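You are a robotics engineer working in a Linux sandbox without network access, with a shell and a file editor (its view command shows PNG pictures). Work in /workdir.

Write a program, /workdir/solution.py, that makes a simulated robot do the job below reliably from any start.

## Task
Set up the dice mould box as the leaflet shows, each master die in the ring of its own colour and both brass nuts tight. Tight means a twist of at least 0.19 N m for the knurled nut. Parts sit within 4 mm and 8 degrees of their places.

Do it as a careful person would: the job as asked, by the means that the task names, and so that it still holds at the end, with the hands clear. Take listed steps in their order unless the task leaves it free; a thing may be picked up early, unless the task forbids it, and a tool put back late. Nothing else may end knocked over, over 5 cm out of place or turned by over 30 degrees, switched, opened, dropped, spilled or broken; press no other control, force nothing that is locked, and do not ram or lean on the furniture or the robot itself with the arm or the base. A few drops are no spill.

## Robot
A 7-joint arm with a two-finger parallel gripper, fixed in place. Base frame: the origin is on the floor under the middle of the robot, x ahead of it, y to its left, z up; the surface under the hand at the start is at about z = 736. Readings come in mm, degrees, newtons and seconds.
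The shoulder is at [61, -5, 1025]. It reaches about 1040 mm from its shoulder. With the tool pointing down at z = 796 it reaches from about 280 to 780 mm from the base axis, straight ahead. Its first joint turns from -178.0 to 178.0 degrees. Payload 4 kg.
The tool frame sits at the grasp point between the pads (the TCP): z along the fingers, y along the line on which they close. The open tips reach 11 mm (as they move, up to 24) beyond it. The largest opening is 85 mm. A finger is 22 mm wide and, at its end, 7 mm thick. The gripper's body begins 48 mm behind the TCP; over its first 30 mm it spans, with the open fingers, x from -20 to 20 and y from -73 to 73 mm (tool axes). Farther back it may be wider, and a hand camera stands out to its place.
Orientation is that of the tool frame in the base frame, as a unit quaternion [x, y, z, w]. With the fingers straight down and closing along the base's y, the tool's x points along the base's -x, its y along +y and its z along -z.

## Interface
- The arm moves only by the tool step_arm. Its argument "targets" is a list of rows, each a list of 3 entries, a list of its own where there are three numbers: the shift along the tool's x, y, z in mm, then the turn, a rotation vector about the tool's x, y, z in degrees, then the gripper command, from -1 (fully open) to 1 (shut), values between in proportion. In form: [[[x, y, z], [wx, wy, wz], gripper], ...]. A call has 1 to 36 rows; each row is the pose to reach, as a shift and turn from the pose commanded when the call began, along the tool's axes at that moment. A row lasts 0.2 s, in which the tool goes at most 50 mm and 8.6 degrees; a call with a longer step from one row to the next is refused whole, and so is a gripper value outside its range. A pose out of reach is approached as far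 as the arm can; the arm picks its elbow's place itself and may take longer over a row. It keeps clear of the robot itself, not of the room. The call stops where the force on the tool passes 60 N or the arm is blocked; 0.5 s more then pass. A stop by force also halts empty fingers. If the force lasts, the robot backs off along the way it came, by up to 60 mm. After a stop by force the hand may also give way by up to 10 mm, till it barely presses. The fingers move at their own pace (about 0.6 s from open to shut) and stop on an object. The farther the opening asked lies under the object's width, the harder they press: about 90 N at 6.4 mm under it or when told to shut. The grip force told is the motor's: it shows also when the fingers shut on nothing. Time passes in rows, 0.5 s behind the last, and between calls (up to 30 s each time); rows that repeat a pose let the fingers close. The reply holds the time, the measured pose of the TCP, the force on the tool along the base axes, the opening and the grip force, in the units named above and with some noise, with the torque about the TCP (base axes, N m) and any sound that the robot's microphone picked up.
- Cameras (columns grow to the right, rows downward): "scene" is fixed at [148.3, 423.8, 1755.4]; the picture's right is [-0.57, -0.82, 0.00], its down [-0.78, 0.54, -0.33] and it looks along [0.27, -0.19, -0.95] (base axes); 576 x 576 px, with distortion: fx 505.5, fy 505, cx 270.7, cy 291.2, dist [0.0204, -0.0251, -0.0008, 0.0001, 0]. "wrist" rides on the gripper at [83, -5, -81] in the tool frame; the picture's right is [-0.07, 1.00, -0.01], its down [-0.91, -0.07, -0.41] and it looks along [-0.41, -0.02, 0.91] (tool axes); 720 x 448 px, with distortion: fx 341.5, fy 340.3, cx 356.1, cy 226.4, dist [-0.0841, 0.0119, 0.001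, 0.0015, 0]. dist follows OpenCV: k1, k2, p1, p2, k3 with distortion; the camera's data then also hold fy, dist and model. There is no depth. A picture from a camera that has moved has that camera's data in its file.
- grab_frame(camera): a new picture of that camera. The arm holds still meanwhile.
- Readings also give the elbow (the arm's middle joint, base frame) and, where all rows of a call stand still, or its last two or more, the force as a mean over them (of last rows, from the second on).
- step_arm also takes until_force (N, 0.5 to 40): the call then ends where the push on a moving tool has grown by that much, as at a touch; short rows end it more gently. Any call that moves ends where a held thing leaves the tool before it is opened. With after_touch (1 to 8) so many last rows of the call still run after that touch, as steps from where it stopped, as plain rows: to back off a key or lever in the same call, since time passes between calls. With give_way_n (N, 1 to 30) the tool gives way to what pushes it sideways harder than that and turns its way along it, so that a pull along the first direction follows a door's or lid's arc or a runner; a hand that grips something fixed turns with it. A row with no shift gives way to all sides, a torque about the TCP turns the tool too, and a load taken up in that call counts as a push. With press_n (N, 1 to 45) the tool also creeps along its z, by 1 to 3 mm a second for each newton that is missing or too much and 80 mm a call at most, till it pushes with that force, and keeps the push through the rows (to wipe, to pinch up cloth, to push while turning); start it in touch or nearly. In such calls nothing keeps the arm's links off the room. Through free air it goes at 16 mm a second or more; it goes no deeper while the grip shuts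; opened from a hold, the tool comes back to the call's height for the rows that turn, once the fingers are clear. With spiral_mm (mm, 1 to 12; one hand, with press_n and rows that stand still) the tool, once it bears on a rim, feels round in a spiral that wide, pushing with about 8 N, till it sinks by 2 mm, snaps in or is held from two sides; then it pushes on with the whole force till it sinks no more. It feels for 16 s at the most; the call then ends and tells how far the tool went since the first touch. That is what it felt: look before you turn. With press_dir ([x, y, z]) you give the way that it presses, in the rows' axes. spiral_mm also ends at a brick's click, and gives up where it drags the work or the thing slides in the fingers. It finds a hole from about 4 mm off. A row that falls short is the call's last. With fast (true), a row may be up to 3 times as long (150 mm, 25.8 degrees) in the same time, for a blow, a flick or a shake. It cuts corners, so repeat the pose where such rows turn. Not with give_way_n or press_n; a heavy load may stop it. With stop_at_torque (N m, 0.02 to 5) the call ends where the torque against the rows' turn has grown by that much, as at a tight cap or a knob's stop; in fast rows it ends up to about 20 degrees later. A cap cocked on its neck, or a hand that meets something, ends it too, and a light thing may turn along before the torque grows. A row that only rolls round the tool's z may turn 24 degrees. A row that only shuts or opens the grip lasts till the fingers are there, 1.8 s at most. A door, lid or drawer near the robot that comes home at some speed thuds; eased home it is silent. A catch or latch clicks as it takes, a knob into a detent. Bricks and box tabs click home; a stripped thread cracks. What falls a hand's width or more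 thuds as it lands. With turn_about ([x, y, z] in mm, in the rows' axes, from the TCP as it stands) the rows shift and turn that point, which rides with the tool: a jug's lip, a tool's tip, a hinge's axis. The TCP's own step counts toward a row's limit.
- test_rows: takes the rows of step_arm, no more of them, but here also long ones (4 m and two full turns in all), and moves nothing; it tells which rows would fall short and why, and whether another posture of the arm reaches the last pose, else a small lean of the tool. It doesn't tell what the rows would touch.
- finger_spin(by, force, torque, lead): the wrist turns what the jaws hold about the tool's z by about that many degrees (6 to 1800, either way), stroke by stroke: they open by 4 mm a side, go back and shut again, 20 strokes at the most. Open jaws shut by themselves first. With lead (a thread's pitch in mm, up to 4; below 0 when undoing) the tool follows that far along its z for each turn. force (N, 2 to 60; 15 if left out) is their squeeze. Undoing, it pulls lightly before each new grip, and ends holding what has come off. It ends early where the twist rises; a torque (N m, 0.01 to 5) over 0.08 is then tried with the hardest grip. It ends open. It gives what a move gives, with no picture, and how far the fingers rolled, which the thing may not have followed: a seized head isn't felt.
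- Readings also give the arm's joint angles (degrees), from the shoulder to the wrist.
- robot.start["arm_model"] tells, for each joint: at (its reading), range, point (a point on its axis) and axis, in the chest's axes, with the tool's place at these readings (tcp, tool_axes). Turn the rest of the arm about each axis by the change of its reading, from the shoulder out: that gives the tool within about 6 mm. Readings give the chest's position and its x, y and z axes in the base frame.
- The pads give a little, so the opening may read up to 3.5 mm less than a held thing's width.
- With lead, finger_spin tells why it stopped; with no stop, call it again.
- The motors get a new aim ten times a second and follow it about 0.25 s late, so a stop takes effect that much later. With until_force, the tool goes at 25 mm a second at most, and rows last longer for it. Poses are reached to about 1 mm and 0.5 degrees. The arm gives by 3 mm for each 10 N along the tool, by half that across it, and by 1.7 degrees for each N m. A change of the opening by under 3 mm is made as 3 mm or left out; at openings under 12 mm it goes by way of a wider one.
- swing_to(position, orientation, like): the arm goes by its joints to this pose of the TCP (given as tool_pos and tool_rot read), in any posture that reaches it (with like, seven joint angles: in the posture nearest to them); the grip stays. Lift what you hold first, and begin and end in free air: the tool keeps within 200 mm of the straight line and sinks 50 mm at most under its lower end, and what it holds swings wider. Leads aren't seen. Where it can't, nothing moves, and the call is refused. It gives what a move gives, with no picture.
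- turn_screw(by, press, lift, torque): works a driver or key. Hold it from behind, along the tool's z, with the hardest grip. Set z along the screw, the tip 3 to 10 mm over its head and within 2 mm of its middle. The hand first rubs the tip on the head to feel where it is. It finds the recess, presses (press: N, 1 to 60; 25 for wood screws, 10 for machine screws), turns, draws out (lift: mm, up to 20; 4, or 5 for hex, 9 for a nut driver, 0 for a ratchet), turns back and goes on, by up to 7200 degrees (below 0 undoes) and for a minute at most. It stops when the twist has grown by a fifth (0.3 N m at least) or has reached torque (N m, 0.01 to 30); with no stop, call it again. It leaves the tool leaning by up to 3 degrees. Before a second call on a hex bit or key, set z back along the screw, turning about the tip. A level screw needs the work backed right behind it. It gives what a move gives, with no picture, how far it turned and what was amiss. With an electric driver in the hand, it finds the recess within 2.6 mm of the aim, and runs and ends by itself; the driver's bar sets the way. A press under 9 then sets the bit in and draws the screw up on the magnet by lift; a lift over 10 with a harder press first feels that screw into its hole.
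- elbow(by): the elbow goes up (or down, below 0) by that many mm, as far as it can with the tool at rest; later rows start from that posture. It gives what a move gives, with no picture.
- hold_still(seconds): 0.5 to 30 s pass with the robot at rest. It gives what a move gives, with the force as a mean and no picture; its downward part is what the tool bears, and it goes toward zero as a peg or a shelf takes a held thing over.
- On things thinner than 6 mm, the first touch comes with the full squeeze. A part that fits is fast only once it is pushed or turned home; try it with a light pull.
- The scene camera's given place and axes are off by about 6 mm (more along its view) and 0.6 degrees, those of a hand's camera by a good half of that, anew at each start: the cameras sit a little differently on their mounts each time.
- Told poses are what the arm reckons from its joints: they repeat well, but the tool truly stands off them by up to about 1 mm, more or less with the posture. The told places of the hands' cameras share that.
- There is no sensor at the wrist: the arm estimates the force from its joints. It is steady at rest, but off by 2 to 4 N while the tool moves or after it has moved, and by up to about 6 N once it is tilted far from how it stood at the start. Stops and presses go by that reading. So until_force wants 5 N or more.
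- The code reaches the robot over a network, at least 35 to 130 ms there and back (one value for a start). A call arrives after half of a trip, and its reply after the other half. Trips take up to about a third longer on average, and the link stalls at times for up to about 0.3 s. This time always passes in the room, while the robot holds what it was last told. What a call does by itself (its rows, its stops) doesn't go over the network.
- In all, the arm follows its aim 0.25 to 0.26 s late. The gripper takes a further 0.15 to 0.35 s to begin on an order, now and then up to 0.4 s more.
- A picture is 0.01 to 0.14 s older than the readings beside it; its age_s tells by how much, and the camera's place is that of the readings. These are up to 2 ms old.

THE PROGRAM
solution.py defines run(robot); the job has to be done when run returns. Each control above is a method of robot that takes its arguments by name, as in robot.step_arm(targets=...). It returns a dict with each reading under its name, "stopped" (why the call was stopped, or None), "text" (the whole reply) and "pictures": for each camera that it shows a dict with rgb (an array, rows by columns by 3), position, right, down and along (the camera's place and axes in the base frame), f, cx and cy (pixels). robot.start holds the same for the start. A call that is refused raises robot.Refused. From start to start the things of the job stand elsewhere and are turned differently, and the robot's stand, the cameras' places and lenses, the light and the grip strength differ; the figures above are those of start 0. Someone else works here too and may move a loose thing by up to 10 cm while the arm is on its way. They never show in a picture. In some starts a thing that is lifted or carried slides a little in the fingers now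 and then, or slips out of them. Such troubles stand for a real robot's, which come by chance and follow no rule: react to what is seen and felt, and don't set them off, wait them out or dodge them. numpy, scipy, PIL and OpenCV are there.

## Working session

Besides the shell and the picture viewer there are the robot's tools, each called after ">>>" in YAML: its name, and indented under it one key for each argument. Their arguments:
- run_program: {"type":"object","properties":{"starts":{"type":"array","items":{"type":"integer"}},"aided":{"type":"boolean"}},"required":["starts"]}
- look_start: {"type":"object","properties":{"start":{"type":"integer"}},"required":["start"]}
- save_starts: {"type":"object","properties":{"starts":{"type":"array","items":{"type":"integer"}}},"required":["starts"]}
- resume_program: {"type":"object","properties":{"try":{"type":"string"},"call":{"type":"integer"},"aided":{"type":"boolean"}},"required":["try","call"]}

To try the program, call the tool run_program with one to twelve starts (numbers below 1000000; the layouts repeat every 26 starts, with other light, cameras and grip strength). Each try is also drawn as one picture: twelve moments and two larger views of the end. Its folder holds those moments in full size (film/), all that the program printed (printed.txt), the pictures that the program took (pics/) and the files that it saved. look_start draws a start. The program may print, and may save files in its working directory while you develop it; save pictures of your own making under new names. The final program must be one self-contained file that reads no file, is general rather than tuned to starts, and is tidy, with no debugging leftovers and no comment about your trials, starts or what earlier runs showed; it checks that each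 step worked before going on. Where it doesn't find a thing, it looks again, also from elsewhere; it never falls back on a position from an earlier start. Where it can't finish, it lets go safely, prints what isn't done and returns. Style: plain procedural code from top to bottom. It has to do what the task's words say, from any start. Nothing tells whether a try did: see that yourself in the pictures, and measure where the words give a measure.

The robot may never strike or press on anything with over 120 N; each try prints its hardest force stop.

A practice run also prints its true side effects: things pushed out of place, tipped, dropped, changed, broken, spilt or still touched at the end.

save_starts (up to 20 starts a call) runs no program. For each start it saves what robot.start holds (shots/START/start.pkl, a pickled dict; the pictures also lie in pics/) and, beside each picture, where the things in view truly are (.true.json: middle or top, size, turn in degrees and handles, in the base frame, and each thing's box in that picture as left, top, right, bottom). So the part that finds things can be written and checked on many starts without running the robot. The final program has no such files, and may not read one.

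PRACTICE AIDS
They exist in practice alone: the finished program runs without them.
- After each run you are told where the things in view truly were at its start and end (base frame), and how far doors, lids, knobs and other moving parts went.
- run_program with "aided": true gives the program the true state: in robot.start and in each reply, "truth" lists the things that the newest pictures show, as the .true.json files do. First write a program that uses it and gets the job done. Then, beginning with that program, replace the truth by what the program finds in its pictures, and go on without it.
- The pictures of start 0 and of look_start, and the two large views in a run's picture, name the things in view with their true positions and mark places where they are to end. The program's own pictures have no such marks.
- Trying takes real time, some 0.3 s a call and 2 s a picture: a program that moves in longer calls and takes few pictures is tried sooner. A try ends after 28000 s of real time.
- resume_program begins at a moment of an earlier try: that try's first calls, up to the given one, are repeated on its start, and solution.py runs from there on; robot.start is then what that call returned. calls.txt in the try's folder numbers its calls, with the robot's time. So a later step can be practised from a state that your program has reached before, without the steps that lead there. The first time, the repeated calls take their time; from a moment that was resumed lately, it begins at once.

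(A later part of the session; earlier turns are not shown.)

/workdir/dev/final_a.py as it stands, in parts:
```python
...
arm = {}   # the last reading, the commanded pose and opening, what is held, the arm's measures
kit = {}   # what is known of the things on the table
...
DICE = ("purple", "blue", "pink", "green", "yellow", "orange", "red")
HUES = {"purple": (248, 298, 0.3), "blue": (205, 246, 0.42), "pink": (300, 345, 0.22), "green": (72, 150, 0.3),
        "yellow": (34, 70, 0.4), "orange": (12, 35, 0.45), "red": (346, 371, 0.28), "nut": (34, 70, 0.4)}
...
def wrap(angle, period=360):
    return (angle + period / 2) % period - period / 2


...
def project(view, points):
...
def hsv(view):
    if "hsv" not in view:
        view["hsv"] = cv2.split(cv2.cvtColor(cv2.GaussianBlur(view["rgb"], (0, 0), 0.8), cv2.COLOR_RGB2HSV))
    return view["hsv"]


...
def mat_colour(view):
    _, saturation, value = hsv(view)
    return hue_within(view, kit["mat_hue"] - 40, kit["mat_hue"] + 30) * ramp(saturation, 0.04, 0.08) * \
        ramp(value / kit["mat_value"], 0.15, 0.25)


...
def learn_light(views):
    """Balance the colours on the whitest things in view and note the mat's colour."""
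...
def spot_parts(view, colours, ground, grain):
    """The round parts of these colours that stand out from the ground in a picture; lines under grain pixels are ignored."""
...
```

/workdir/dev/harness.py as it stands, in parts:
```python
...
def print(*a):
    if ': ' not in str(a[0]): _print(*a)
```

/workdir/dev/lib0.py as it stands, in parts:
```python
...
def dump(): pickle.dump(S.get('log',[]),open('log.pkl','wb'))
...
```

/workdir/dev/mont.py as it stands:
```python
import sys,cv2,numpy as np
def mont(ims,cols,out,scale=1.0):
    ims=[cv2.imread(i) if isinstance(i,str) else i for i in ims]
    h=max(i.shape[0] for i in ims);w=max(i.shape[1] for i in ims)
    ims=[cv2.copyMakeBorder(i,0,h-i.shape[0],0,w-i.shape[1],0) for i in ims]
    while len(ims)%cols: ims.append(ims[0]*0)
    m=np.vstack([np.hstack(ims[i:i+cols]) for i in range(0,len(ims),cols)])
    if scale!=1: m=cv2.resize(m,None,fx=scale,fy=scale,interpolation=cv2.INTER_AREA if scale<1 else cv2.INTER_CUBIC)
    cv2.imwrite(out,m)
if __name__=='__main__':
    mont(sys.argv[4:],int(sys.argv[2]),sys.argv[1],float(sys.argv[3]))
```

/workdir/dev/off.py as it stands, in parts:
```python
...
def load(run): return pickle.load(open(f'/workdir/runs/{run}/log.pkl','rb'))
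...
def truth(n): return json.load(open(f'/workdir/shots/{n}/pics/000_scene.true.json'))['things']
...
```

>>> run_program:
  starts: [516,517,518,519,520,521,522,523,524,525,526,527]

```text
start 516: the program ran to its end; ended at 1800 s after 1045 calls; force stops 0; side effects: none; picture: runs/052_start516/film.png
truly, at the start (base frame, mm): mould plate middle [202.0, -445.0, 789.0], turned 107.0 degrees; four-sided master die middle [632.0, -348.0, 766.0], turned -179.0 degrees; six-sided master die middle [602.0, -403.0, 771.0], turned -112.0 degrees; eight-sided master die middle [541.0, -238.0, 770.0], turned -114.0 degrees; ten-sided master die middle [647.0, -558.0, 769.0], turned -129.0 degrees; percentile master die middle [336.0, -428.0, 769.0], turned 130.0 degrees; twelve-sided master die middle [521.0, -325.0, 769.0], turned -174.0 degrees; twenty-sided master die middle [565.0, -509.0, 770.0], turned 178.0 degrees; register cone middle [452.0, -436.0, 760.0], turned 158.0 degrees; register cone middle [334.0, -564.0, 760.0], turned -29.0 degrees; register cone middle [412.0, -459.0, 760.0], turned 0.0 degrees; register cone middle [369.0, -384.0, 760.0], turned -51.0 degrees; short mould wall middle [58.0, -662.0, 780.0], turned -141.0 degrees; short mould wall middle [82.0, -693.0, 780.0], turned -141.0 degrees; long mould wall middle [107.0, -723.0, 780.0], turned -141.0 degrees; long mould wall middle [131.0, -754.0, 780.0], turned -141.0 degrees
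truly, at the end (base frame, mm): mould plate middle [218.0, -441.0, 789.0], turned 88.0 degrees; four-sided master die middle [234.0, -491.0, 777.0], turned 150.0 degrees; six-sided master die middle [236.0, -458.0, 782.0], turned -167.0 degrees; eight-sided master die middle [237.0, -425.0, 781.0], turned -179.0 degrees; ten-sided master die middle [238.0, -391.0, 780.0], turned 153.0 degrees; percentile master die middle [199.0, -473.0, 780.0], turned 95.0 degrees; twelve-sided master die middle [200.0, -440.0, 781.0], turned 129.0 degrees; twenty-sided master die middle [202.0, -407.0, 781.0], turned 132.0 degrees; register cone middle [256.0, -371.0, 771.0], turned 69.0 degrees; register cone middle [251.0, -513.0, 771.0], turned -13.0 degrees; register cone middle [179.0, -511.0, 771.0], turned -41.0 degrees; register cone middle [184.0, -368.0, 771.0], turned -93.0 degrees; short mould wall middle [214.0, -525.0, 783.0], turned -2.0 degrees; short mould wall middle [221.0, -357.0, 783.0], turned -2.0 degrees; long mould wall middle [266.0, -443.0, 783.0], turned -92.0 degrees; long mould wall middle [169.0, -439.0, 783.0], turned -92.0 degrees
fitting the green die: it has to be taken from another side
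The first nut bears a twist of 0.36 N m.
The second nut bears a twist of 0.35 N m.
The first nut bears a twist of 0.59 N m.
The second nut bears a twist of 0.90 N m.
The mould box is set up and both nuts are tight.

start 517: the program ran to its end; ended at 1921 s after 1174 calls; force stops 0; side effects: none; picture: runs/052_start517/film.png
truly, at the start (base frame, mm): mould plate middle [284.0, -437.0, 782.0], turned 4.0 degrees; four-sided master die middle [220.0, -311.0, 757.0], turned -12.0 degrees; six-sided master die middle [621.0, -238.0, 762.0], turned 54.0 degrees; eight-sided master die middle [434.0, -734.0, 761.0], turned 10.0 degrees; ten-sided master die middle [494.0, -448.0, 760.0], turned 85.0 degrees; percentile master die middle [571.0, -318.0, 760.0], turned 135.0 degrees; twelve-sided master die middle [664.0, -489.0, 760.0], turned -41.0 degrees; twenty-sided master die middle [525.0, -530.0, 761.0], turned -120.0 degrees; register cone middle [600.0, -598.0, 750.0], turned 11.0 degrees; register cone middle [452.0, -596.0, 750.0], turned 151.0 degrees; register cone middle [527.0, -435.0, 750.0], turned -131.0 degrees; register cone middle [477.0, -554.0, 750.0], turned -126.0 degrees; short mould wall middle [-6.0, -472.0, 771.0], turned -177.0 degrees; short mould wall middle [-3.0, -514.0, 771.0], turned -177.0 degrees; long mould wall middle [-1.0, -556.0, 771.0], turned -177.0 degrees; long mould wall middle [1.0, -598.0, 771.0], turned -177.0 degrees
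truly, at the end (base frame, mm): mould plate middle [283.0, -435.0, 782.0], turned 3.0 degrees; four-sided master die middle [231.0, -458.0, 769.0], turned -96.0 degrees; six-sided master die middle [267.0, -456.0, 774.0], turned 81.0 degrees; eight-sided master die middle [303.0, -454.0, 773.0], turned 76.0 degrees; ten-sided master die middle [339.0, -451.0, 772.0], turned 60.0 degrees; percentile master die middle [246.0, -418.0, 772.0], turned 142.0 degrees; twelve-sided master die middle [283.0, -415.0, 772.0], turned -29.0 degrees; twenty-sided master die middle [319.0, -413.0, 773.0], turned -129.0 degrees; register cone middle [209.0, -478.0, 762.0], turned -71.0 degrees; register cone middle [363.0, -469.0, 762.0], turned 166.0 degrees; register cone middle [358.0, -391.0, 762.0], turned -144.0 degrees; register cone middle [204.0, -401.0, 762.0], turned -160.0 degrees; short mould wall middle [193.0, -440.0, 775.0], turned -86.0 degrees; short mould wall middle [374.0, -429.0, 775.0], turned -87.0 degrees; long mould wall middle [287.0, -487.0, 775.0], turned 3.0 degrees; long mould wall middle [280.0, -382.0, 775.0], turned 3.0 degrees
The first nut bears a twist of 0.61 N m.
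The second nut bears a twist of 1.23 N m.
The first nut bears a twist of 0.91 N m.
The second nut bears a twist of 0.99 N m.
The mould box is set up and both nuts are tight.

start 518: the program ran to its end; ended at 2145 s after 1225 calls; force stops 0; side effects: none; picture: runs/052_start518/film.png
truly, at the start (base frame, mm): mould plate middle [583.0, 119.0, 781.0], turned -86.0 degrees; four-sided master die middle [719.0, 504.0, 758.0], turned 93.0 degrees; six-sided master die middle [643.0, 300.0, 762.0], turned -8.0 degrees; eight-sided master die middle [498.0, 445.0, 762.0], turned 105.0 degrees; ten-sided master die middle [503.0, 272.0, 761.0], turned 176.0 degrees; percentile master die middle [757.0, 436.0, 761.0], turned -114.0 degrees; twelve-sided master die middle [539.0, 487.0, 761.0], turned 113.0 degrees; twenty-sided master die middle [454.0, 215.0, 762.0], turned 39.0 degrees; register cone middle [643.0, 431.0, 752.0], turned 180.0 degrees; register cone middle [479.0, 595.0, 752.0], turned 126.0 degrees; register cone middle [819.0, 432.0, 752.0], turned 171.0 degrees; register cone middle [401.0, 110.0, 752.0], turned 154.0 degrees; short mould wall middle [572.0, -152.0, 772.0], turned -87.0 degrees; short mould wall middle [611.0, -150.0, 772.0], turned -87.0 degrees; long mould wall middle [650.0, -148.0, 772.0], turned -87.0 degrees; long mould wall middle [689.0, -146.0, 772.0], turned -87.0 degrees
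truly, at the end (base frame, mm): mould plate middle [583.0, 120.0, 781.0], turned -86.0 degrees; four-sided master die middle [561.0, 169.0, 769.0], turned 0.0 degrees; six-sided master die middle [563.0, 135.0, 774.0], turned 57.0 degrees; eight-sided master die middle [566.0, 102.0, 773.0], turned 154.0 degrees; ten-sided master die middle [568.0, 68.0, 772.0], turned 178.0 degrees; percentile master die middle [598.0, 155.0, 772.0], turned -82.0 degrees; twelve-sided master die middle [600.0, 121.0, 773.0], turned 131.0 degrees; twenty-sided master die middle [603.0, 88.0, 773.0], turned 14.0 degrees; register cone middle [614.0, 194.0, 763.0], turned 146.0 degrees; register cone middle [552.0, 46.0, 763.0], turned 121.0 degrees; register cone middle [541.0, 188.0, 763.0], turned 71.0 degrees; register cone middle [624.0, 51.0, 763.0], turned 141.0 degrees; short mould wall middle [576.0, 204.0, 775.0], turned 4.0 degrees; short mould wall middle [589.0, 35.0, 775.0], turned 4.0 degrees; long mould wall middle [534.0, 116.0, 775.0], turned 94.0 degrees; long mould wall middle [632.0, 123.0, 775.0], turned 94.0 degrees
The first nut bears a twist of 0.47 N m.
The second nut bears a twist of 0.58 N m.
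The first nut bears a twist of 0.69 N m.
The second nut bears a twist of 0.72 N m.
The mould box is set up and both nuts are tight.

start 519: the program ran to its end; ended at 2233 s after 1256 calls; force stops 0; side effects: none; picture: runs/052_start519/film.png
truly, at the start (base frame, mm): mould plate middle [551.0, -58.0, 778.0], turned -80.0 degrees; four-sided master die middle [759.0, 357.0, 754.0], turned 127.0 degrees; six-sided master die middle [830.0, 126.0, 758.0], turned 45.0 degrees; eight-sided master die middle [577.0, 342.0, 757.0], turned -5.0 degrees; ten-sided master die middle [400.0, 125.0, 757.0], turned 136.0 degrees; percentile master die middle [492.0, 389.0, 757.0], turned 114.0 degrees; twelve-sided master die middle [594.0, 142.0, 757.0], turned -113.0 degrees; twenty-sided master die middle [831.0, 275.0, 758.0], turned -96.0 degrees; register cone middle [863.0, 105.0, 747.0], turned -81.0 degrees; register cone middle [388.0, 167.0, 747.0], turned -114.0 degrees; register cone middle [674.0, 151.0, 747.0], turned -167.0 degrees; register cone middle [420.0, 35.0, 747.0], turned 154.0 degrees; short mould wall middle [529.0, -299.0, 768.0], turned -90.0 degrees; short mould wall middle [570.0, -298.0, 768.0], turned -90.0 degrees; long mould wall middle [612.0, -298.0, 768.0], turned -90.0 degrees; long mould wall middle [654.0, -298.0, 768.0], turned -90.0 degrees
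truly, at the end (base frame, mm): mould plate middle [545.0, -53.0, 778.0], turned -96.0 degrees; four-sided master die middle [531.0, 2.0, 766.0], turned 23.0 degrees; six-sided master die middle [527.0, -33.0, 770.0], turned -61.0 degrees; eight-sided master die middle [523.0, -69.0, 769.0], turned -130.0 degrees; ten-sided master die middle [519.0, -105.0, 769.0], turned 64.0 degrees; percentile master die middle [568.0, -20.0, 769.0], turned 75.0 degrees; twelve-sided master die middle [564.0, -55.0, 769.0], turned 165.0 degrees; twenty-sided master die middle [560.0, -91.0, 770.0], turned -42.0 degrees; register cone middle [515.0, 27.0, 759.0], turned -129.0 degrees; register cone middle [592.0, 19.0, 759.0], turned -146.0 degrees; register cone middle [575.0, -134.0, 759.0], turned 172.0 degrees; register cone middle [498.0, -125.0, 759.0], turned -172.0 degrees; short mould wall middle [555.0, 36.0, 772.0], turned -6.0 degrees; short mould wall middle [535.0, -143.0, 772.0], turned -6.0 degrees; long mould wall middle [493.0, -47.0, 772.0], turned -96.0 degrees; long mould wall middle [597.0, -59.0, 772.0], turned -96.0 degrees
fitting the purple die: it slipped out of the fingers
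fitting the pink die: it slipped out of the fingers
fitting the green die: it was not found
fitting the red die: the fingers did not get hold of it
The first nut bears a twist of 0.45 N m.
The second nut bears a twist of 0.43 N m.
The first nut bears a twist of 0.59 N m.
The second nut bears a twist of 0.66 N m.
The mould box is set up and both nuts are tight.

start 520: the program ran to its end; ended at 2433 s after 1379 calls; force stops 0; side effects: none; picture: runs/052_start520/film.png
truly, at the start (base frame, mm): mould plate middle [489.0, 135.0, 776.0], turned 8.0 degrees; four-sided master die middle [554.0, 571.0, 753.0], turned -100.0 degrees; six-sided master die middle [359.0, 445.0, 757.0], turned 152.0 degrees; eight-sided master die middle [537.0, 638.0, 756.0], turned -30.0 degrees; ten-sided master die middle [340.0, 527.0, 756.0], turned -93.0 degrees; percentile master die middle [663.0, 478.0, 756.0], turned -70.0 degrees; twelve-sided master die middle [316.0, 360.0, 756.0], turned 20.0 degrees; twenty-sided master die middle [620.0, 536.0, 757.0], turned -162.0 degrees; register cone middle [299.0, 445.0, 747.0], turned -60.0 degrees; register cone middle [487.0, 388.0, 747.0], turned 69.0 degrees; register cone middle [489.0, 499.0, 747.0], turned 55.0 degrees; register cone middle [689.0, 445.0, 747.0], turned -21.0 degrees; short mould wall middle [539.0, -76.0, 766.0], turned -83.0 degrees; short mould wall middle [578.0, -72.0, 766.0], turned -83.0 degrees; long mould wall middle [617.0, -67.0, 766.0], turned -83.0 degrees; long mould wall middle [656.0, -63.0, 766.0], turned -83.0 degrees
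truly, at the end (base frame, mm): mould plate middle [486.0, 120.0, 776.0], turned -3.0 degrees; four-sided master die middle [434.0, 104.0, 764.0], turned -137.0 degrees; six-sided master die middle [468.0, 102.0, 768.0], turned 92.0 degrees; eight-sided master die middle [501.0, 100.0, 768.0], turned -86.0 degrees; ten-sided master die middle [536.0, 99.0, 767.0], turned -173.0 degrees; percentile master die middle [453.0, 139.0, 767.0], turned 118.0 degrees; twelve-sided master die middle [487.0, 138.0, 767.0], turned -22.0 degrees; twenty-sided master die middle [520.0, 136.0, 768.0], turned 166.0 degrees; register cone middle [560.0, 153.0, 758.0], turned -123.0 degrees; register cone middle [556.0, 80.0, 758.0], turned -42.0 degrees; register cone middle [412.0, 87.0, 758.0], turned -30.0 degrees; short mould wall middle [401.0, 124.0, 770.0], turned 87.0 degrees; short mould wall middle [570.0, 116.0, 770.0], turned 87.0 degrees; long mould wall middle [488.0, 169.0, 770.0], turned -3.0 degrees; clamp frame middle [486.0, 121.0, 806.0], turned 177.0 degrees; knurled nut middle [379.0, 126.0, 813.0], turned 171.0 degrees
fitting the pink die: it did not go into its seat
fitting the pink die: it slipped out of the fingers
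The first nut bears a twist of 0.47 N m.
The second nut bears a twist of 0.56 N m.
The first nut bears a twist of 0.70 N m.
The second nut bears a twist of 0.94 N m.
The mould box is set up and both nuts are tight.

start 521: the program ran to its end; ended at 1958 s after 1140 calls; force stops 0; side effects: none; picture: runs/052_start521/film.png
truly, at the start (base frame, mm): mould plate middle [498.0, -50.0, 771.0], turned -156.0 degrees; four-sided master die middle [663.0, 188.0, 747.0], turned -131.0 degrees; six-sided master die middle [365.0, 147.0, 752.0], turned -20.0 degrees; eight-sided master die middle [531.0, 429.0, 751.0], turned 146.0 degrees; ten-sided master die middle [761.0, 202.0, 750.0], turned -16.0 degrees; percentile master die middle [805.0, 235.0, 750.0], turned 70.0 degrees; twelve-sided master die middle [585.0, 253.0, 751.0], turned 168.0 degrees; twenty-sided master die middle [746.0, 242.0, 751.0], turned -28.0 degrees; register cone middle [613.0, 311.0, 741.0], turned -96.0 degrees; register cone middle [465.0, 131.0, 741.0], turned -134.0 degrees; register cone middle [737.0, 303.0, 741.0], turned -8.0 degrees; register cone middle [497.0, 516.0, 741.0], turned -107.0 degrees; short mould wall middle [548.0, -260.0, 761.0], turned -86.0 degrees; short mould wall middle [588.0, -257.0, 761.0], turned -86.0 degrees; long mould wall middle [628.0, -254.0, 761.0], turned -86.0 degrees; long mould wall middle [668.0, -251.0, 761.0], turned -86.0 degrees
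truly, at the end (base frame, mm): mould plate middle [498.0, -48.0, 771.0], turned -156.0 degrees; four-sided master die middle [537.0, -10.0, 759.0], turned -110.0 degrees; six-sided master die middle [506.0, -24.0, 763.0], turned -21.0 degrees; eight-sided master die middle [474.0, -38.0, 763.0], turned 120.0 degrees; ten-sided master die middle [443.0, -52.0, 762.0], turned -34.0 degrees; percentile master die middle [537.0, -51.0, 762.0], turned 46.0 degrees; twelve-sided master die middle [505.0, -65.0, 762.0], turned 136.0 degrees; twenty-sided master die middle [474.0, -79.0, 763.0], turned -10.0 degrees; register cone middle [581.0, -52.0, 753.0], turned -102.0 degrees; register cone middle [550.0, 16.0, 753.0], turned -83.0 degrees; register cone middle [415.0, -44.0, 753.0], turned -53.0 degrees; register cone middle [445.0, -113.0, 753.0], turned -177.0 degrees; short mould wall middle [577.0, -13.0, 765.0], turned -66.0 degrees; short mould wall middle [419.0, -84.0, 765.0], turned -66.0 degrees; long mould wall middle [478.0, -2.0, 765.0], turned 24.0 degrees; long mould wall middle [519.0, -94.0, 765.0], turned 24.0 degrees
fitting the yellow die: it is not where it was seen
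fitting a long wall: it slipped out of the fingers
The first nut bears a twist of 0.57 N m.
The second nut bears a twist of 0.60 N m.
The first nut bears a twist of 0.92 N m.
The second nut bears a twist of 0.88 N m.
The mould box is set up and both nuts are tight.

start 522: the program ran to its end; ended at 1788 s after 1109 calls; force stops 0; side effects: none; picture: runs/052_start522/film.png
truly, at the start (base frame, mm): mould plate middle [299.0, -520.0, 771.0], turned -137.0 degrees; four-sided master die middle [323.0, -321.0, 748.0], turned -157.0 degrees; six-sided master die middle [694.0, -329.0, 753.0], turned 176.0 degrees; eight-sided master die middle [587.0, -280.0, 752.0], turned 119.0 degrees; ten-sided master die middle [425.0, -394.0, 751.0], turned 71.0 degrees; percentile master die middle [535.0, -253.0, 751.0], turned 152.0 degrees; twelve-sided master die middle [179.0, -468.0, 751.0], turned 174.0 degrees; twenty-sided master die middle [570.0, -156.0, 752.0], turned 155.0 degrees; register cone middle [562.0, -469.0, 742.0], turned 83.0 degrees; register cone middle [634.0, -551.0, 742.0], turned 167.0 degrees; register cone middle [442.0, -326.0, 742.0], turned 64.0 degrees; register cone middle [373.0, -280.0, 742.0], turned -165.0 degrees; short mould wall middle [62.0, -641.0, 762.0], turned -142.0 degrees; short mould wall middle [87.0, -672.0, 762.0], turned -142.0 degrees; long mould wall middle [111.0, -703.0, 762.0], turned -142.0 degrees; long mould wall middle [136.0, -734.0, 762.0], turned -142.0 degrees
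truly, at the end (base frame, mm): mould plate middle [302.0, -517.0, 771.0], turned -147.0 degrees; four-sided master die middle [334.0, -473.0, 760.0], turned 137.0 degrees; six-sided master die middle [305.0, -492.0, 764.0], turned 55.0 degrees; eight-sided master die middle [277.0, -511.0, 763.0], turned 1.0 degrees; ten-sided master die middle [249.0, -529.0, 762.0], turned 77.0 degrees; percentile master die middle [339.0, -513.0, 762.0], turned 63.0 degrees; twelve-sided master die middle [311.0, -532.0, 763.0], turned 132.0 degrees; twenty-sided master die middle [283.0, -550.0, 763.0], turned 99.0 degrees; register cone middle [221.0, -526.0, 753.0], turned 114.0 degrees; register cone middle [342.0, -447.0, 753.0], turned 107.0 degrees; register cone middle [261.0, -587.0, 753.0], turned 47.0 degrees; register cone middle [383.0, -508.0, 753.0], turned 165.0 degrees; short mould wall middle [373.0, -471.0, 766.0], turned -57.0 degrees; short mould wall middle [231.0, -564.0, 765.0], turned -57.0 degrees; long mould wall middle [275.0, -475.0, 766.0], turned -147.0 degrees; long mould wall middle [329.0, -559.0, 765.0], turned -147.0 degrees
The first nut bears a twist of 0.48 N m.
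The second nut bears a twist of 0.54 N m.
The first nut bears a twist of 0.42 N m.
The second nut bears a twist of 0.71 N m.
The mould box is set up and both nuts are tight.

start 523: the program ran to its end; ended at 2040 s after 1181 calls; force stops 0; side effects: none; picture: runs/052_start523/film.png
truly, at the start (base frame, mm): mould plate middle [560.0, 144.0, 783.0], turned -82.0 degrees; four-sided master die middle [769.0, 355.0, 758.0], turned -81.0 degrees; six-sided master die middle [471.0, 306.0, 763.0], turned 34.0 degrees; eight-sided master die middle [363.0, 394.0, 762.0], turned 101.0 degrees; ten-sided master die middle [474.0, 518.0, 761.0], turned -60.0 degrees; percentile master die middle [693.0, 289.0, 761.0], turned -122.0 degrees; twelve-sided master die middle [553.0, 326.0, 762.0], turned 139.0 degrees; twenty-sided master die middle [329.0, 111.0, 762.0], turned 48.0 degrees; register cone middle [393.0, 259.0, 752.0], turned 166.0 degrees; register cone middle [398.0, 482.0, 752.0], turned 154.0 degrees; register cone middle [657.0, 445.0, 752.0], turned -135.0 degrees; register cone middle [629.0, 333.0, 752.0], turned -174.0 degrees; short mould wall middle [552.0, -142.0, 773.0], turned -84.0 degrees; short mould wall middle [595.0, -137.0, 773.0], turned -84.0 degrees; long mould wall middle [637.0, -132.0, 773.0], turned -84.0 degrees; long mould wall middle [680.0, -128.0, 773.0], turned -84.0 degrees
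truly, at the end (base frame, mm): mould plate middle [550.0, 140.0, 783.0], turned -87.0 degrees; four-sided master die middle [527.0, 194.0, 770.0], turned -86.0 degrees; six-sided master die middle [529.0, 157.0, 775.0], turned 89.0 degrees; eight-sided master die middle [531.0, 121.0, 774.0], turned 142.0 degrees; ten-sided master die middle [533.0, 84.0, 773.0], turned -124.0 degrees; percentile master die middle [568.0, 177.0, 773.0], turned -84.0 degrees; twelve-sided master die middle [570.0, 141.0, 774.0], turned 168.0 degrees; twenty-sided master die middle [572.0, 104.0, 775.0], turned 81.0 degrees; register cone middle [594.0, 64.0, 764.0], turned 142.0 degrees; register cone middle [515.0, 60.0, 764.0], turned 132.0 degrees; register cone middle [586.0, 220.0, 764.0], turned -169.0 degrees; register cone middle [506.0, 216.0, 764.0], turned 128.0 degrees; short mould wall middle [546.0, 232.0, 777.0], turned 3.0 degrees; short mould wall middle [556.0, 48.0, 777.0], turned 3.0 degrees; long mould wall middle [497.0, 138.0, 777.0], turned 93.0 degrees; long mould wall middle [604.0, 143.0, 777.0], turned 93.0 degrees
fitting the purple die: it is not where it was seen
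fitting the red die: it slipped out of the fingers
fitting a nut: it slipped out of the fingers
The first nut bears a twist of 0.48 N m.
The second nut bears a twist of 0.46 N m.
The first nut bears a twist of 0.51 N m.
The second nut bears a twist of 0.60 N m.
The mould box is set up and both nuts are tight.

start 524: the program ran to its end; ended at 2185 s after 1209 calls; force stops 0; side effects: none; picture: runs/052_start524/film.png
truly, at the start (base frame, mm): mould plate middle [550.0, 137.0, 791.0], turned -81.0 degrees; four-sided master die middle [536.0, 360.0, 766.0], turned -168.0 degrees; six-sided master die middle [564.0, 544.0, 771.0], turned -30.0 degrees; eight-sided master die middle [388.0, 153.0, 770.0], turned 157.0 degrees; ten-sided master die middle [506.0, 440.0, 769.0], turned 136.0 degrees; percentile master die middle [700.0, 437.0, 769.0], turned 161.0 degrees; twelve-sided master die middle [435.0, 585.0, 770.0], turned -128.0 degrees; twenty-sided master die middle [484.0, 532.0, 770.0], turned 66.0 degrees; register cone middle [588.0, 348.0, 760.0], turned -140.0 degrees; register cone middle [458.0, 346.0, 760.0], turned 173.0 degrees; register cone middle [603.0, 435.0, 760.0], turned 176.0 degrees; register cone middle [448.0, 395.0, 760.0], turned 4.0 degrees; short mould wall middle [517.0, -142.0, 781.0], turned -86.0 degrees; short mould wall middle [560.0, -139.0, 781.0], turned -86.0 degrees; long mould wall middle [603.0, -136.0, 781.0], turned -86.0 degrees; long mould wall middle [646.0, -133.0, 781.0], turned -86.0 degrees
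truly, at the end (base frame, mm): mould plate middle [547.0, 137.0, 791.0], turned -80.0 degrees; four-sided master die middle [517.0, 188.0, 779.0], turned 104.0 degrees; six-sided master die middle [524.0, 152.0, 783.0], turned 23.0 degrees; eight-sided master die middle [530.0, 115.0, 782.0], turned -127.0 degrees; ten-sided master die middle [536.0, 79.0, 782.0], turned 86.0 degrees; percentile master die middle [560.0, 177.0, 782.0], turned -163.0 degrees; twelve-sided master die middle [566.0, 141.0, 782.0], turned -116.0 degrees; twenty-sided master die middle [573.0, 104.0, 783.0], turned 39.0 degrees; register cone middle [600.0, 66.0, 772.0], turned 142.0 degrees; register cone middle [573.0, 222.0, 772.0], turned 147.0 degrees; register cone middle [494.0, 208.0, 772.0], turned -62.0 degrees; short mould wall middle [531.0, 229.0, 785.0], turned 10.0 degrees; short mould wall middle [563.0, 45.0, 785.0], turned 10.0 degrees; long mould wall middle [493.0, 128.0, 785.0], turned 100.0 degrees; long mould wall middle [600.0, 146.0, 785.0], turned 100.0 degrees; clamp frame middle [548.0, 137.0, 824.0], turned 100.0 degrees
fitting a nut: it slipped out of the fingers
The first nut bears a twist of 0.55 N m.
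The second nut bears a twist of 0.37 N m.
The first nut bears a twist of 0.65 N m.
The second nut bears a twist of 0.48 N m.
The mould box is set up and both nuts are tight.

start 525: the program ran to its end; ended at 1162 s after 687 calls; force stops 0; side effects: none; picture: runs/052_start525/film.png
truly, at the start (base frame, mm): mould plate middle [566.0, 193.0, 773.0], turned -71.0 degrees; four-sided master die middle [364.0, 417.0, 750.0], turned -88.0 degrees; six-sided master die middle [595.0, 430.0, 754.0], turned 166.0 degrees; eight-sided master die middle [564.0, 490.0, 754.0], turned -155.0 degrees; ten-sided master die middle [696.0, 353.0, 753.0], turned -175.0 degrees; percentile master die middle [641.0, 493.0, 753.0], turned 92.0 degrees; twelve-sided master die middle [580.0, 609.0, 753.0], turned 15.0 degrees; twenty-sided master die middle [548.0, 444.0, 754.0], turned -135.0 degrees; register cone middle [434.0, 196.0, 744.0], turned 59.0 degrees; register cone middle [562.0, 352.0, 744.0], turned 126.0 degrees; register cone middle [402.0, 166.0, 744.0], turned -47.0 degrees; register cone middle [553.0, 409.0, 744.0], turned 86.0 degrees; short mould wall middle [580.0, -108.0, 764.0], turned -83.0 degrees; short mould wall middle [619.0, -104.0, 764.0], turned -83.0 degrees; long mould wall middle [658.0, -99.0, 764.0], turned -83.0 degrees; long mould wall middle [697.0, -94.0, 764.0], turned -83.0 degrees
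truly, at the end (base frame, mm): mould plate middle [566.0, 193.0, 773.0], turned -71.0 degrees; four-sided master die middle [364.0, 417.0, 750.0], turned -88.0 degrees; six-sided master die middle [543.0, 202.0, 766.0], turned -123.0 degrees; eight-sided master die middle [555.0, 171.0, 765.0], turned 82.0 degrees; ten-sided master die middle [566.0, 140.0, 764.0], turned 159.0 degrees; percentile master die middle [572.0, 230.0, 764.0], turned 126.0 degrees; twelve-sided master die middle [583.0, 199.0, 764.0], turned -18.0 degrees; twenty-sided master die middle [594.0, 167.0, 765.0], turned 141.0 degrees; register cone middle [434.0, 196.0, 744.0], turned 59.0 degrees; register cone middle [562.0, 352.0, 744.0], turned 126.0 degrees; register cone middle [402.0, 166.0, 744.0], turned -47.0 degrees; register cone middle [553.0, 409.0, 744.0], turned 86.0 degrees; short mould wall middle [580.0, -108.0, 764.0], turned -83.0 degrees; short mould wall middle [619.0, -104.0, 764.0], turned -83.0 degrees; long mould wall middle [658.0, -99.0, 764.0], turned -83.0 degrees; long mould wall middle [697.0, -94.0, 764.0], turned -83.0 degrees
fitting the blue die: it slipped out of the fingers
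fitting the red die: it was not found
fitting the red die: it was not found
fitting the red die: it was not found
fitting the red die: it was not found
fitting the red die: it was not found
fitting the red die: it was not found
fitting the red die: it was not found
fitting the red die: it was not found
fitting the red die: it was not found
fitting the red die: it was not found
fitting the red die: it was not found
fitting the red die: it was not found
fitting the red die: it was not found
fitting the red die: it was not found
fitting the red die: it was not found
fitting the red die: it was not found
fitting the red die: it was not found
fitting the red die: it was not found
fitting the red die: it was not found
fitting the red die: it was not found
fitting the red die: it was not found
fitting the red die: it was not found
fitting the red die: it was not found
fitting the red die: it was not found
Not done: fitting the red die, fitting a cone, checking the dice and cones, fitting a long wall, fitting a short wall, fitting a frame, fitting a nut, running a nut down, tightening a nut, trying a nut again

start 526: the program ran to its end; ended at 2392 s after 1305 calls; force stops 0; side effects: none; picture: runs/052_start526/film.png
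truly, at the start (base frame, mm): mould plate middle [575.0, 179.0, 771.0], turned -85.0 degrees; four-sided master die middle [678.0, 457.0, 748.0], turned 7.0 degrees; six-sided master die middle [418.0, 458.0, 752.0], turned -110.0 degrees; eight-sided master die middle [419.0, 394.0, 752.0], turned 124.0 degrees; ten-sided master die middle [621.0, 387.0, 751.0], turned -167.0 degrees; percentile master die middle [552.0, 621.0, 751.0], turned -93.0 degrees; twelve-sided master die middle [716.0, 526.0, 751.0], turned 8.0 degrees; twenty-sided master die middle [577.0, 697.0, 752.0], turned 42.0 degrees; register cone middle [406.0, 207.0, 742.0], turned -3.0 degrees; register cone middle [491.0, 572.0, 742.0], turned -156.0 degrees; register cone middle [481.0, 402.0, 742.0], turned -57.0 degrees; register cone middle [521.0, 503.0, 742.0], turned 46.0 degrees; short mould wall middle [512.0, -42.0, 762.0], turned -90.0 degrees; short mould wall middle [552.0, -42.0, 762.0], turned -90.0 degrees; long mould wall middle [591.0, -41.0, 762.0], turned -90.0 degrees; long mould wall middle [630.0, -41.0, 762.0], turned -90.0 degrees
truly, at the end (base frame, mm): mould plate middle [576.0, 179.0, 771.0], turned -85.0 degrees; four-sided master die middle [552.0, 228.0, 759.0], turned -82.0 degrees; six-sided master die middle [556.0, 195.0, 763.0], turned -68.0 degrees; eight-sided master die middle [559.0, 161.0, 763.0], turned 174.0 degrees; ten-sided master die middle [561.0, 127.0, 762.0], turned 178.0 degrees; percentile master die middle [591.0, 215.0, 762.0], turned -84.0 degrees; twelve-sided master die middle [594.0, 180.0, 762.0], turned -40.0 degrees; twenty-sided master die middle [596.0, 147.0, 763.0], turned -24.0 degrees; register cone middle [618.0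, 111.0, 753.0], turned -28.0 degrees; register cone middle [606.0, 254.0, 753.0], turned 156.0 degrees; register cone middle [533.0, 248.0, 753.0], turned -42.0 degrees; short mould wall middle [569.0, 263.0, 765.0], turned 5.0 degrees; short mould wall middle [583.0, 95.0, 765.0], turned 5.0 degrees; long mould wall middle [527.0, 175.0, 765.0], turned 95.0 degrees; long mould wall middle [625.0, 184.0, 765.0], turned 95.0 degrees; clamp frame middle [577.0, 180.0, 800.0], turned -85.0 degrees
fitting the blue die: it slipped out of the fingers
fitting a frame: it is not where it was seen
fitting a frame: it is not where it was seen
fitting a frame: it is not where it was seen
The first nut bears a twist of 0.44 N m.
The second nut bears a twist of 0.78 N m.
The first nut bears a twist of 0.66 N m.
The second nut bears a twist of 0.90 N m.
The mould box is set up and both nuts are tight.

start 527: the program ran to its end; ended at 2130 s after 1237 calls; force stops 0; side effects: none; picture: runs/052_start527/film.png
truly, at the start (base frame, mm): mould plate middle [480.0, 163.0, 779.0], turned -180.0 degrees; four-sided master die middle [342.0, 339.0, 756.0], turned -149.0 degrees; six-sided master die middle [641.0, 524.0, 760.0], turned -154.0 degrees; eight-sided master die middle [569.0, 278.0, 759.0], turned -151.0 degrees; ten-sided master die middle [527.0, 69.0, 758.0], turned 53.0 degrees; percentile master die middle [813.0, 235.0, 758.0], turned 22.0 degrees; twelve-sided master die middle [545.0, 413.0, 759.0], turned -27.0 degrees; twenty-sided master die middle [357.0, 437.0, 759.0], turned 9.0 degrees; register cone middle [581.0, 447.0, 749.0], turned -151.0 degrees; register cone middle [659.0, 434.0, 749.0], turned 96.0 degrees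; register cone middle [597.0, 655.0, 749.0], turned -61.0 degrees; register cone middle [626.0, 154.0, 749.0], turned 141.0 degrees; short mould wall middle [505.0, -103.0, 769.0], turned -95.0 degrees; short mould wall middle [545.0, -107.0, 769.0], turned -95.0 degrees; long mould wall middle [584.0, -110.0, 769.0], turned -95.0 degrees; long mould wall middle [624.0, -113.0, 769.0], turned -95.0 degrees
truly, at the end (base frame, mm): mould plate middle [480.0, 163.0, 779.0], turned -180.0 degrees; four-sided master die middle [531.0, 183.0, 767.0], turned 175.0 degrees; six-sided master die middle [497.0, 182.0, 771.0], turned 166.0 degrees; eight-sided master die middle [463.0, 182.0, 771.0], turned -179.0 degrees; ten-sided master die middle [429.0, 181.0, 770.0], turned -29.0 degrees; percentile master die middle [514.0, 146.0, 770.0], turned 21.0 degrees; twelve-sided master die middle [481.0, 145.0, 770.0], turned -51.0 degrees; twenty-sided master die middle [446.0, 145.0, 771.0], turned -30.0 degrees; register cone middle [553.0, 127.0, 761.0], turned -175.0 degrees; register cone middle [407.0, 199.0, 761.0], turned 16.0 degrees; register cone middle [553.0, 201.0, 761.0], turned -67.0 degrees; register cone middle [408.0, 126.0, 761.0], turned 112.0 degrees; short mould wall middle [566.0, 164.0, 773.0], turned 90.0 degrees; short mould wall middle [394.0, 162.0, 773.0], turned 90.0 degrees; long mould wall middle [480.0, 213.0, 773.0], turned 0.0 degrees; long mould wall middle [481.0, 113.0, 773.0], turned 0.0 degrees
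The first nut bears a twist of 0.39 N m.
The second nut bears a twist of 0.35 N m.
The first nut bears a twist of 0.48 N m.
The second nut bears a twist of 0.45 N m.
The mould box is set up and both nuts are tight.
```

```bash
cd /workdir; ls runs/052_start525 runs/052_start525/pics | head -14; ls runs/052_start525/pics | wc -l; f=$(ls runs/052_start525/pics/*wrist.json | sed -n 3p); cat $f | tr -d ' \n' | cut -c1-600; cd dev; python3 - <<'E'
from off import *
F=sorted(glob.glob('/workdir/runs/052_start525/pics/*wrist.png'))
mont([cv2.imread(f) for f in F[3:5]],2,'/workdir/m1.png',.8);print(F[3:5])
E
```

```text
runs/052_start525:
calls.txt
film
film.png
pics
printed.txt
solution.py

runs/052_start525/pics:
000_scene.json
000_scene.png
000_wrist.json
000_wrist.png
003_wrist.json
456
{"position":[550.1,97.8,1165.4],"right":[0.213,-0.9771,0.0022],"down":[-0.9677,-0.2106,0.1388],"along":[-0.1351,-0.0316,-0.9904],"f":343.5,"cx":362.4,"cy":226.0,"fy":343.3,"dist":[-0.1039,0.0284,-0.0003,0.0021,0],"model":"radial","age_s":0.047}
['/workdir/runs/052_start525/pics/008_wrist.png', '/workdir/runs/052_start525/pics/010_wrist.png']
```

View /workdir/m1.png

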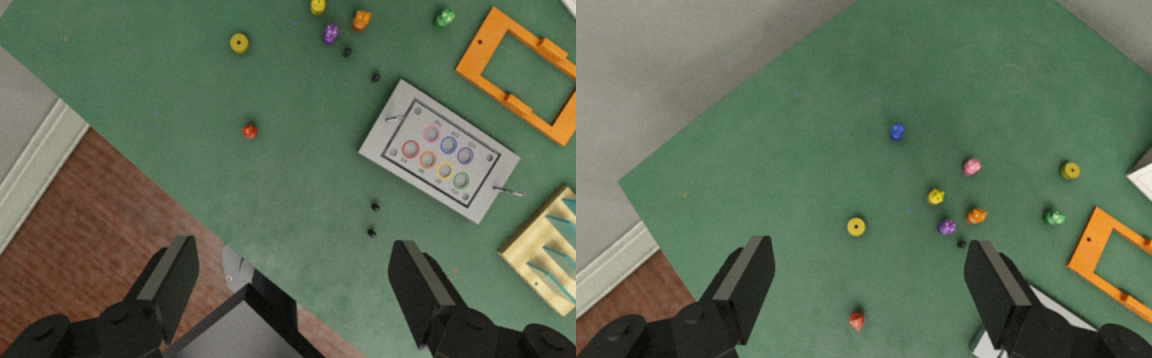

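```bash
cd /workdir/dev; cat > raw.py <<'E'
# views from a clean run's pics folder
from off import *
def rawviews(run,idx):
    F=sorted(glob.glob(f'/workdir/runs/{run}/pics/*wrist.png'),key=lambda f:int(f.split('/')[-1].split('_')[0]));V=[]
    for i in idx:
        j=json.load(open(F[i][:-3]+'json'));j={k:np.array(v) if isinstance(v,list) else v for k,v in j.items()}
        rgb=cv2.imread(F[i])[...,::-1]
        V.append(dict(j,rgb=(rgb*arm['balance']).astype(np.float32),open=np.ones(rgb.shape[:2],np.float32),file=F[i]))
    return V
def rawstart(run):
    arm.update(balance=np.ones(3),mount_error=np.zeros(6),shoulder=np.array([60,0,1025.]));V=rawviews(run,range(1,8));learn_light(V);return V
E
python3 - <<'E'
from raw import *
V=rawstart('052_start525');print(arm['balance'],kit)
kit.update(table=734,scale=.94)
for v in V[2:4]:
    u=project(v,np.array([364,417,750.])).astype(int);H,S,Vv=[a[u[1]-16:u[1]+16,u[0]-16:u[0]+16] for a in hsv(v)]
    m=(abs(wrap(H))<40)&(S>.5);print(m.sum(),np.percentile(wrap(H[m]),[5,25,50,75,95]))
    print([(p['kind'],p['pose'][:2].round()) for p in spot_parts(v,DICE,mat_colour(v),3)])
E
```

```text
[0.97 0.99 1.05] {'mat_hue': np.float32(138.81407), 'mat_value': np.float32(113.90476), 'mat_rgb': array([ 81.27, 113.9 ,  91.98], dtype=float32), 'mat_tint': np.float32(0.19255376)}
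235 [10.67 11.63 12.99 15.18 20.28]
[('purple', array([545., 445.])), ('green', array([690., 354.])), ('nut', array([438., 523.])), ('yellow', array([600., 433.])), ('orange', array([364., 421.])), ('orange', array([589., 431.]))]
204 [10.15 10.89 11.42 12.79 20.79]
[('purple', array([545., 448.])), ('blue', array([578., 610.])), ('pink', array([637., 495.])), ('nut', array([439., 527.])), ('yellow', array([599., 432.])), ('yellow', array([561., 493.])), ('nut', array([769., 394.])), ('orange', array([591., 435.]))]
```

```bash
cd /workdir/dev; cat > u3.py <<'E'
# per start: the survey views, and the hue of each die and ring
from raw import *
import os
N={'four':'red','six-':'orange','eigh':'yellow','ten-':'green','perc':'pink','twel':'blue','twen':'purple','regi':'cone','shor':'short wall','long':'long wall','clam':'frame','knur':'nut','moul':'plate'}
def surveys():
    R={}
    for d in sorted(glob.glob('/workdir/runs/0[2-9]*_start*')):
        c=open(d+'/calls.txt').read().split('\n')
        if os.path.exists(d+'/pics') and len([f for f in glob.glob(d+'/pics/0[0-3]?_wrist.png')])>13: R[int(d.split('start')[-1])]=d.split('/')[-1]
    return dict(sorted(R.items()))
def things(n):
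    T=truth(n%26);s=T[0]['size'][0]/256;kit.update(table=T[0]['foot_top_z'][0],scale=s,loose=[],fitted=[]);kit['plate']=np.r_[T[0]['centre'][:2],kit['table']+18*s,0,0,T[0]['yaw'],s]
    return [(N[t['name'][:4]],np.array(t['centre'],float)) for t in T]
if __name__=='__main__':
  A={}
  for n,r in surveys().items():
    V=rawstart(r);row={}
    for k,c in things(n):
        if k not in HUES: continue
        hs=[]
        for v in V:
            u=project(v,c).round().astype(int)
            if not(12<u[0]<708 and 12<u[1]<280): continue
            H,S,_=[a[u[1]-4:u[1]+5,u[0]-4:u[0]+5].ravel() for a in hsv(v)];mid=np.mean(HUES[k][:2])
            hs.append([np.median(wrap(H-mid))+mid,np.median(S)])
        if hs: row[k]=np.median(hs,axis=0)
    A[n]=row
  pickle.dump(A,open('hues.pkl','wb'));print(len(A))
  for k in HUES:
    x=np.array([a[k] for a in A.values() if k in a]);h=np.sort(x[:,0]).round();print(k,HUES[k],len(x),h[:4],'med %.1f sd %.1f'%(np.median(h),h.std()),h[-4:],'sat',np.sort(x[:,1])[:3])
  X=np.array([[a[k][0] for k in HUES] for a in A.values() if len(a)==8]);print(np.corrcoef(X.T));print(np.sort(X[:,5]+360-X[:,6])[:5],np.sort(X[:,4]-X[:,5])[:5],np.sort(X[:,7]-X[:,5])[:5])
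E
python3 u3.py
```

```text
14
purple (248, 298, 0.3) 12 [262. 266. 266. 266.] med 267.5 sd 2.6 [268. 271. 271. 272.] sat [0.35 0.36 0.36]
blue (205, 246, 0.42) 14 [217. 219. 220. 221.] med 222.0 sd 1.9 [223. 224. 224. 224.] sat [0.49 0.49 0.52]
pink (300, 345, 0.22) 14 [330. 330. 331. 331.] med 332.5 sd 2.6 [334. 337. 337. 338.] sat [0.26 0.28 0.29]
green (72, 150, 0.3) 13 [107. 110. 111. 111.] med 112.0 sd 4.0 [118. 119. 119. 119.] sat [0.32 0.35 0.36]
yellow (34, 70, 0.4) 14 [47. 49. 49. 50.] med 51.0 sd 1.5 [52. 52. 52. 53.] sat [0.61 0.63 0.63]
orange (12, 35, 0.45) 13 [27. 27. 27. 28.] med 28.0 sd 1.5 [29. 30. 31. 32.] sat [0.64 0.66 0.67]
red (346, 371, 0.28) 13 [359. 360. 360. 361.] med 363.0 sd 3.2 [367. 368. 368. 368.] sat [0.52 0.54 0.56]Traceback (most recent call last):
  File "/workdir/dev/u3.py", line 30, in <module>
    x=np.array([a[k] for a in A.values() if k in a]);h=np.sort(x[:,0]).round();print(k,HUES[k],len(x),h[:4],'med %.1f sd %.1f'%(np.median(h),h.std()),h[-4:],'sat',np.sort(x[:,1])[:3])
                                                               ~^^^^^
IndexError: too many indices for array: array is 1-dimensional, but 2 were indexed
```

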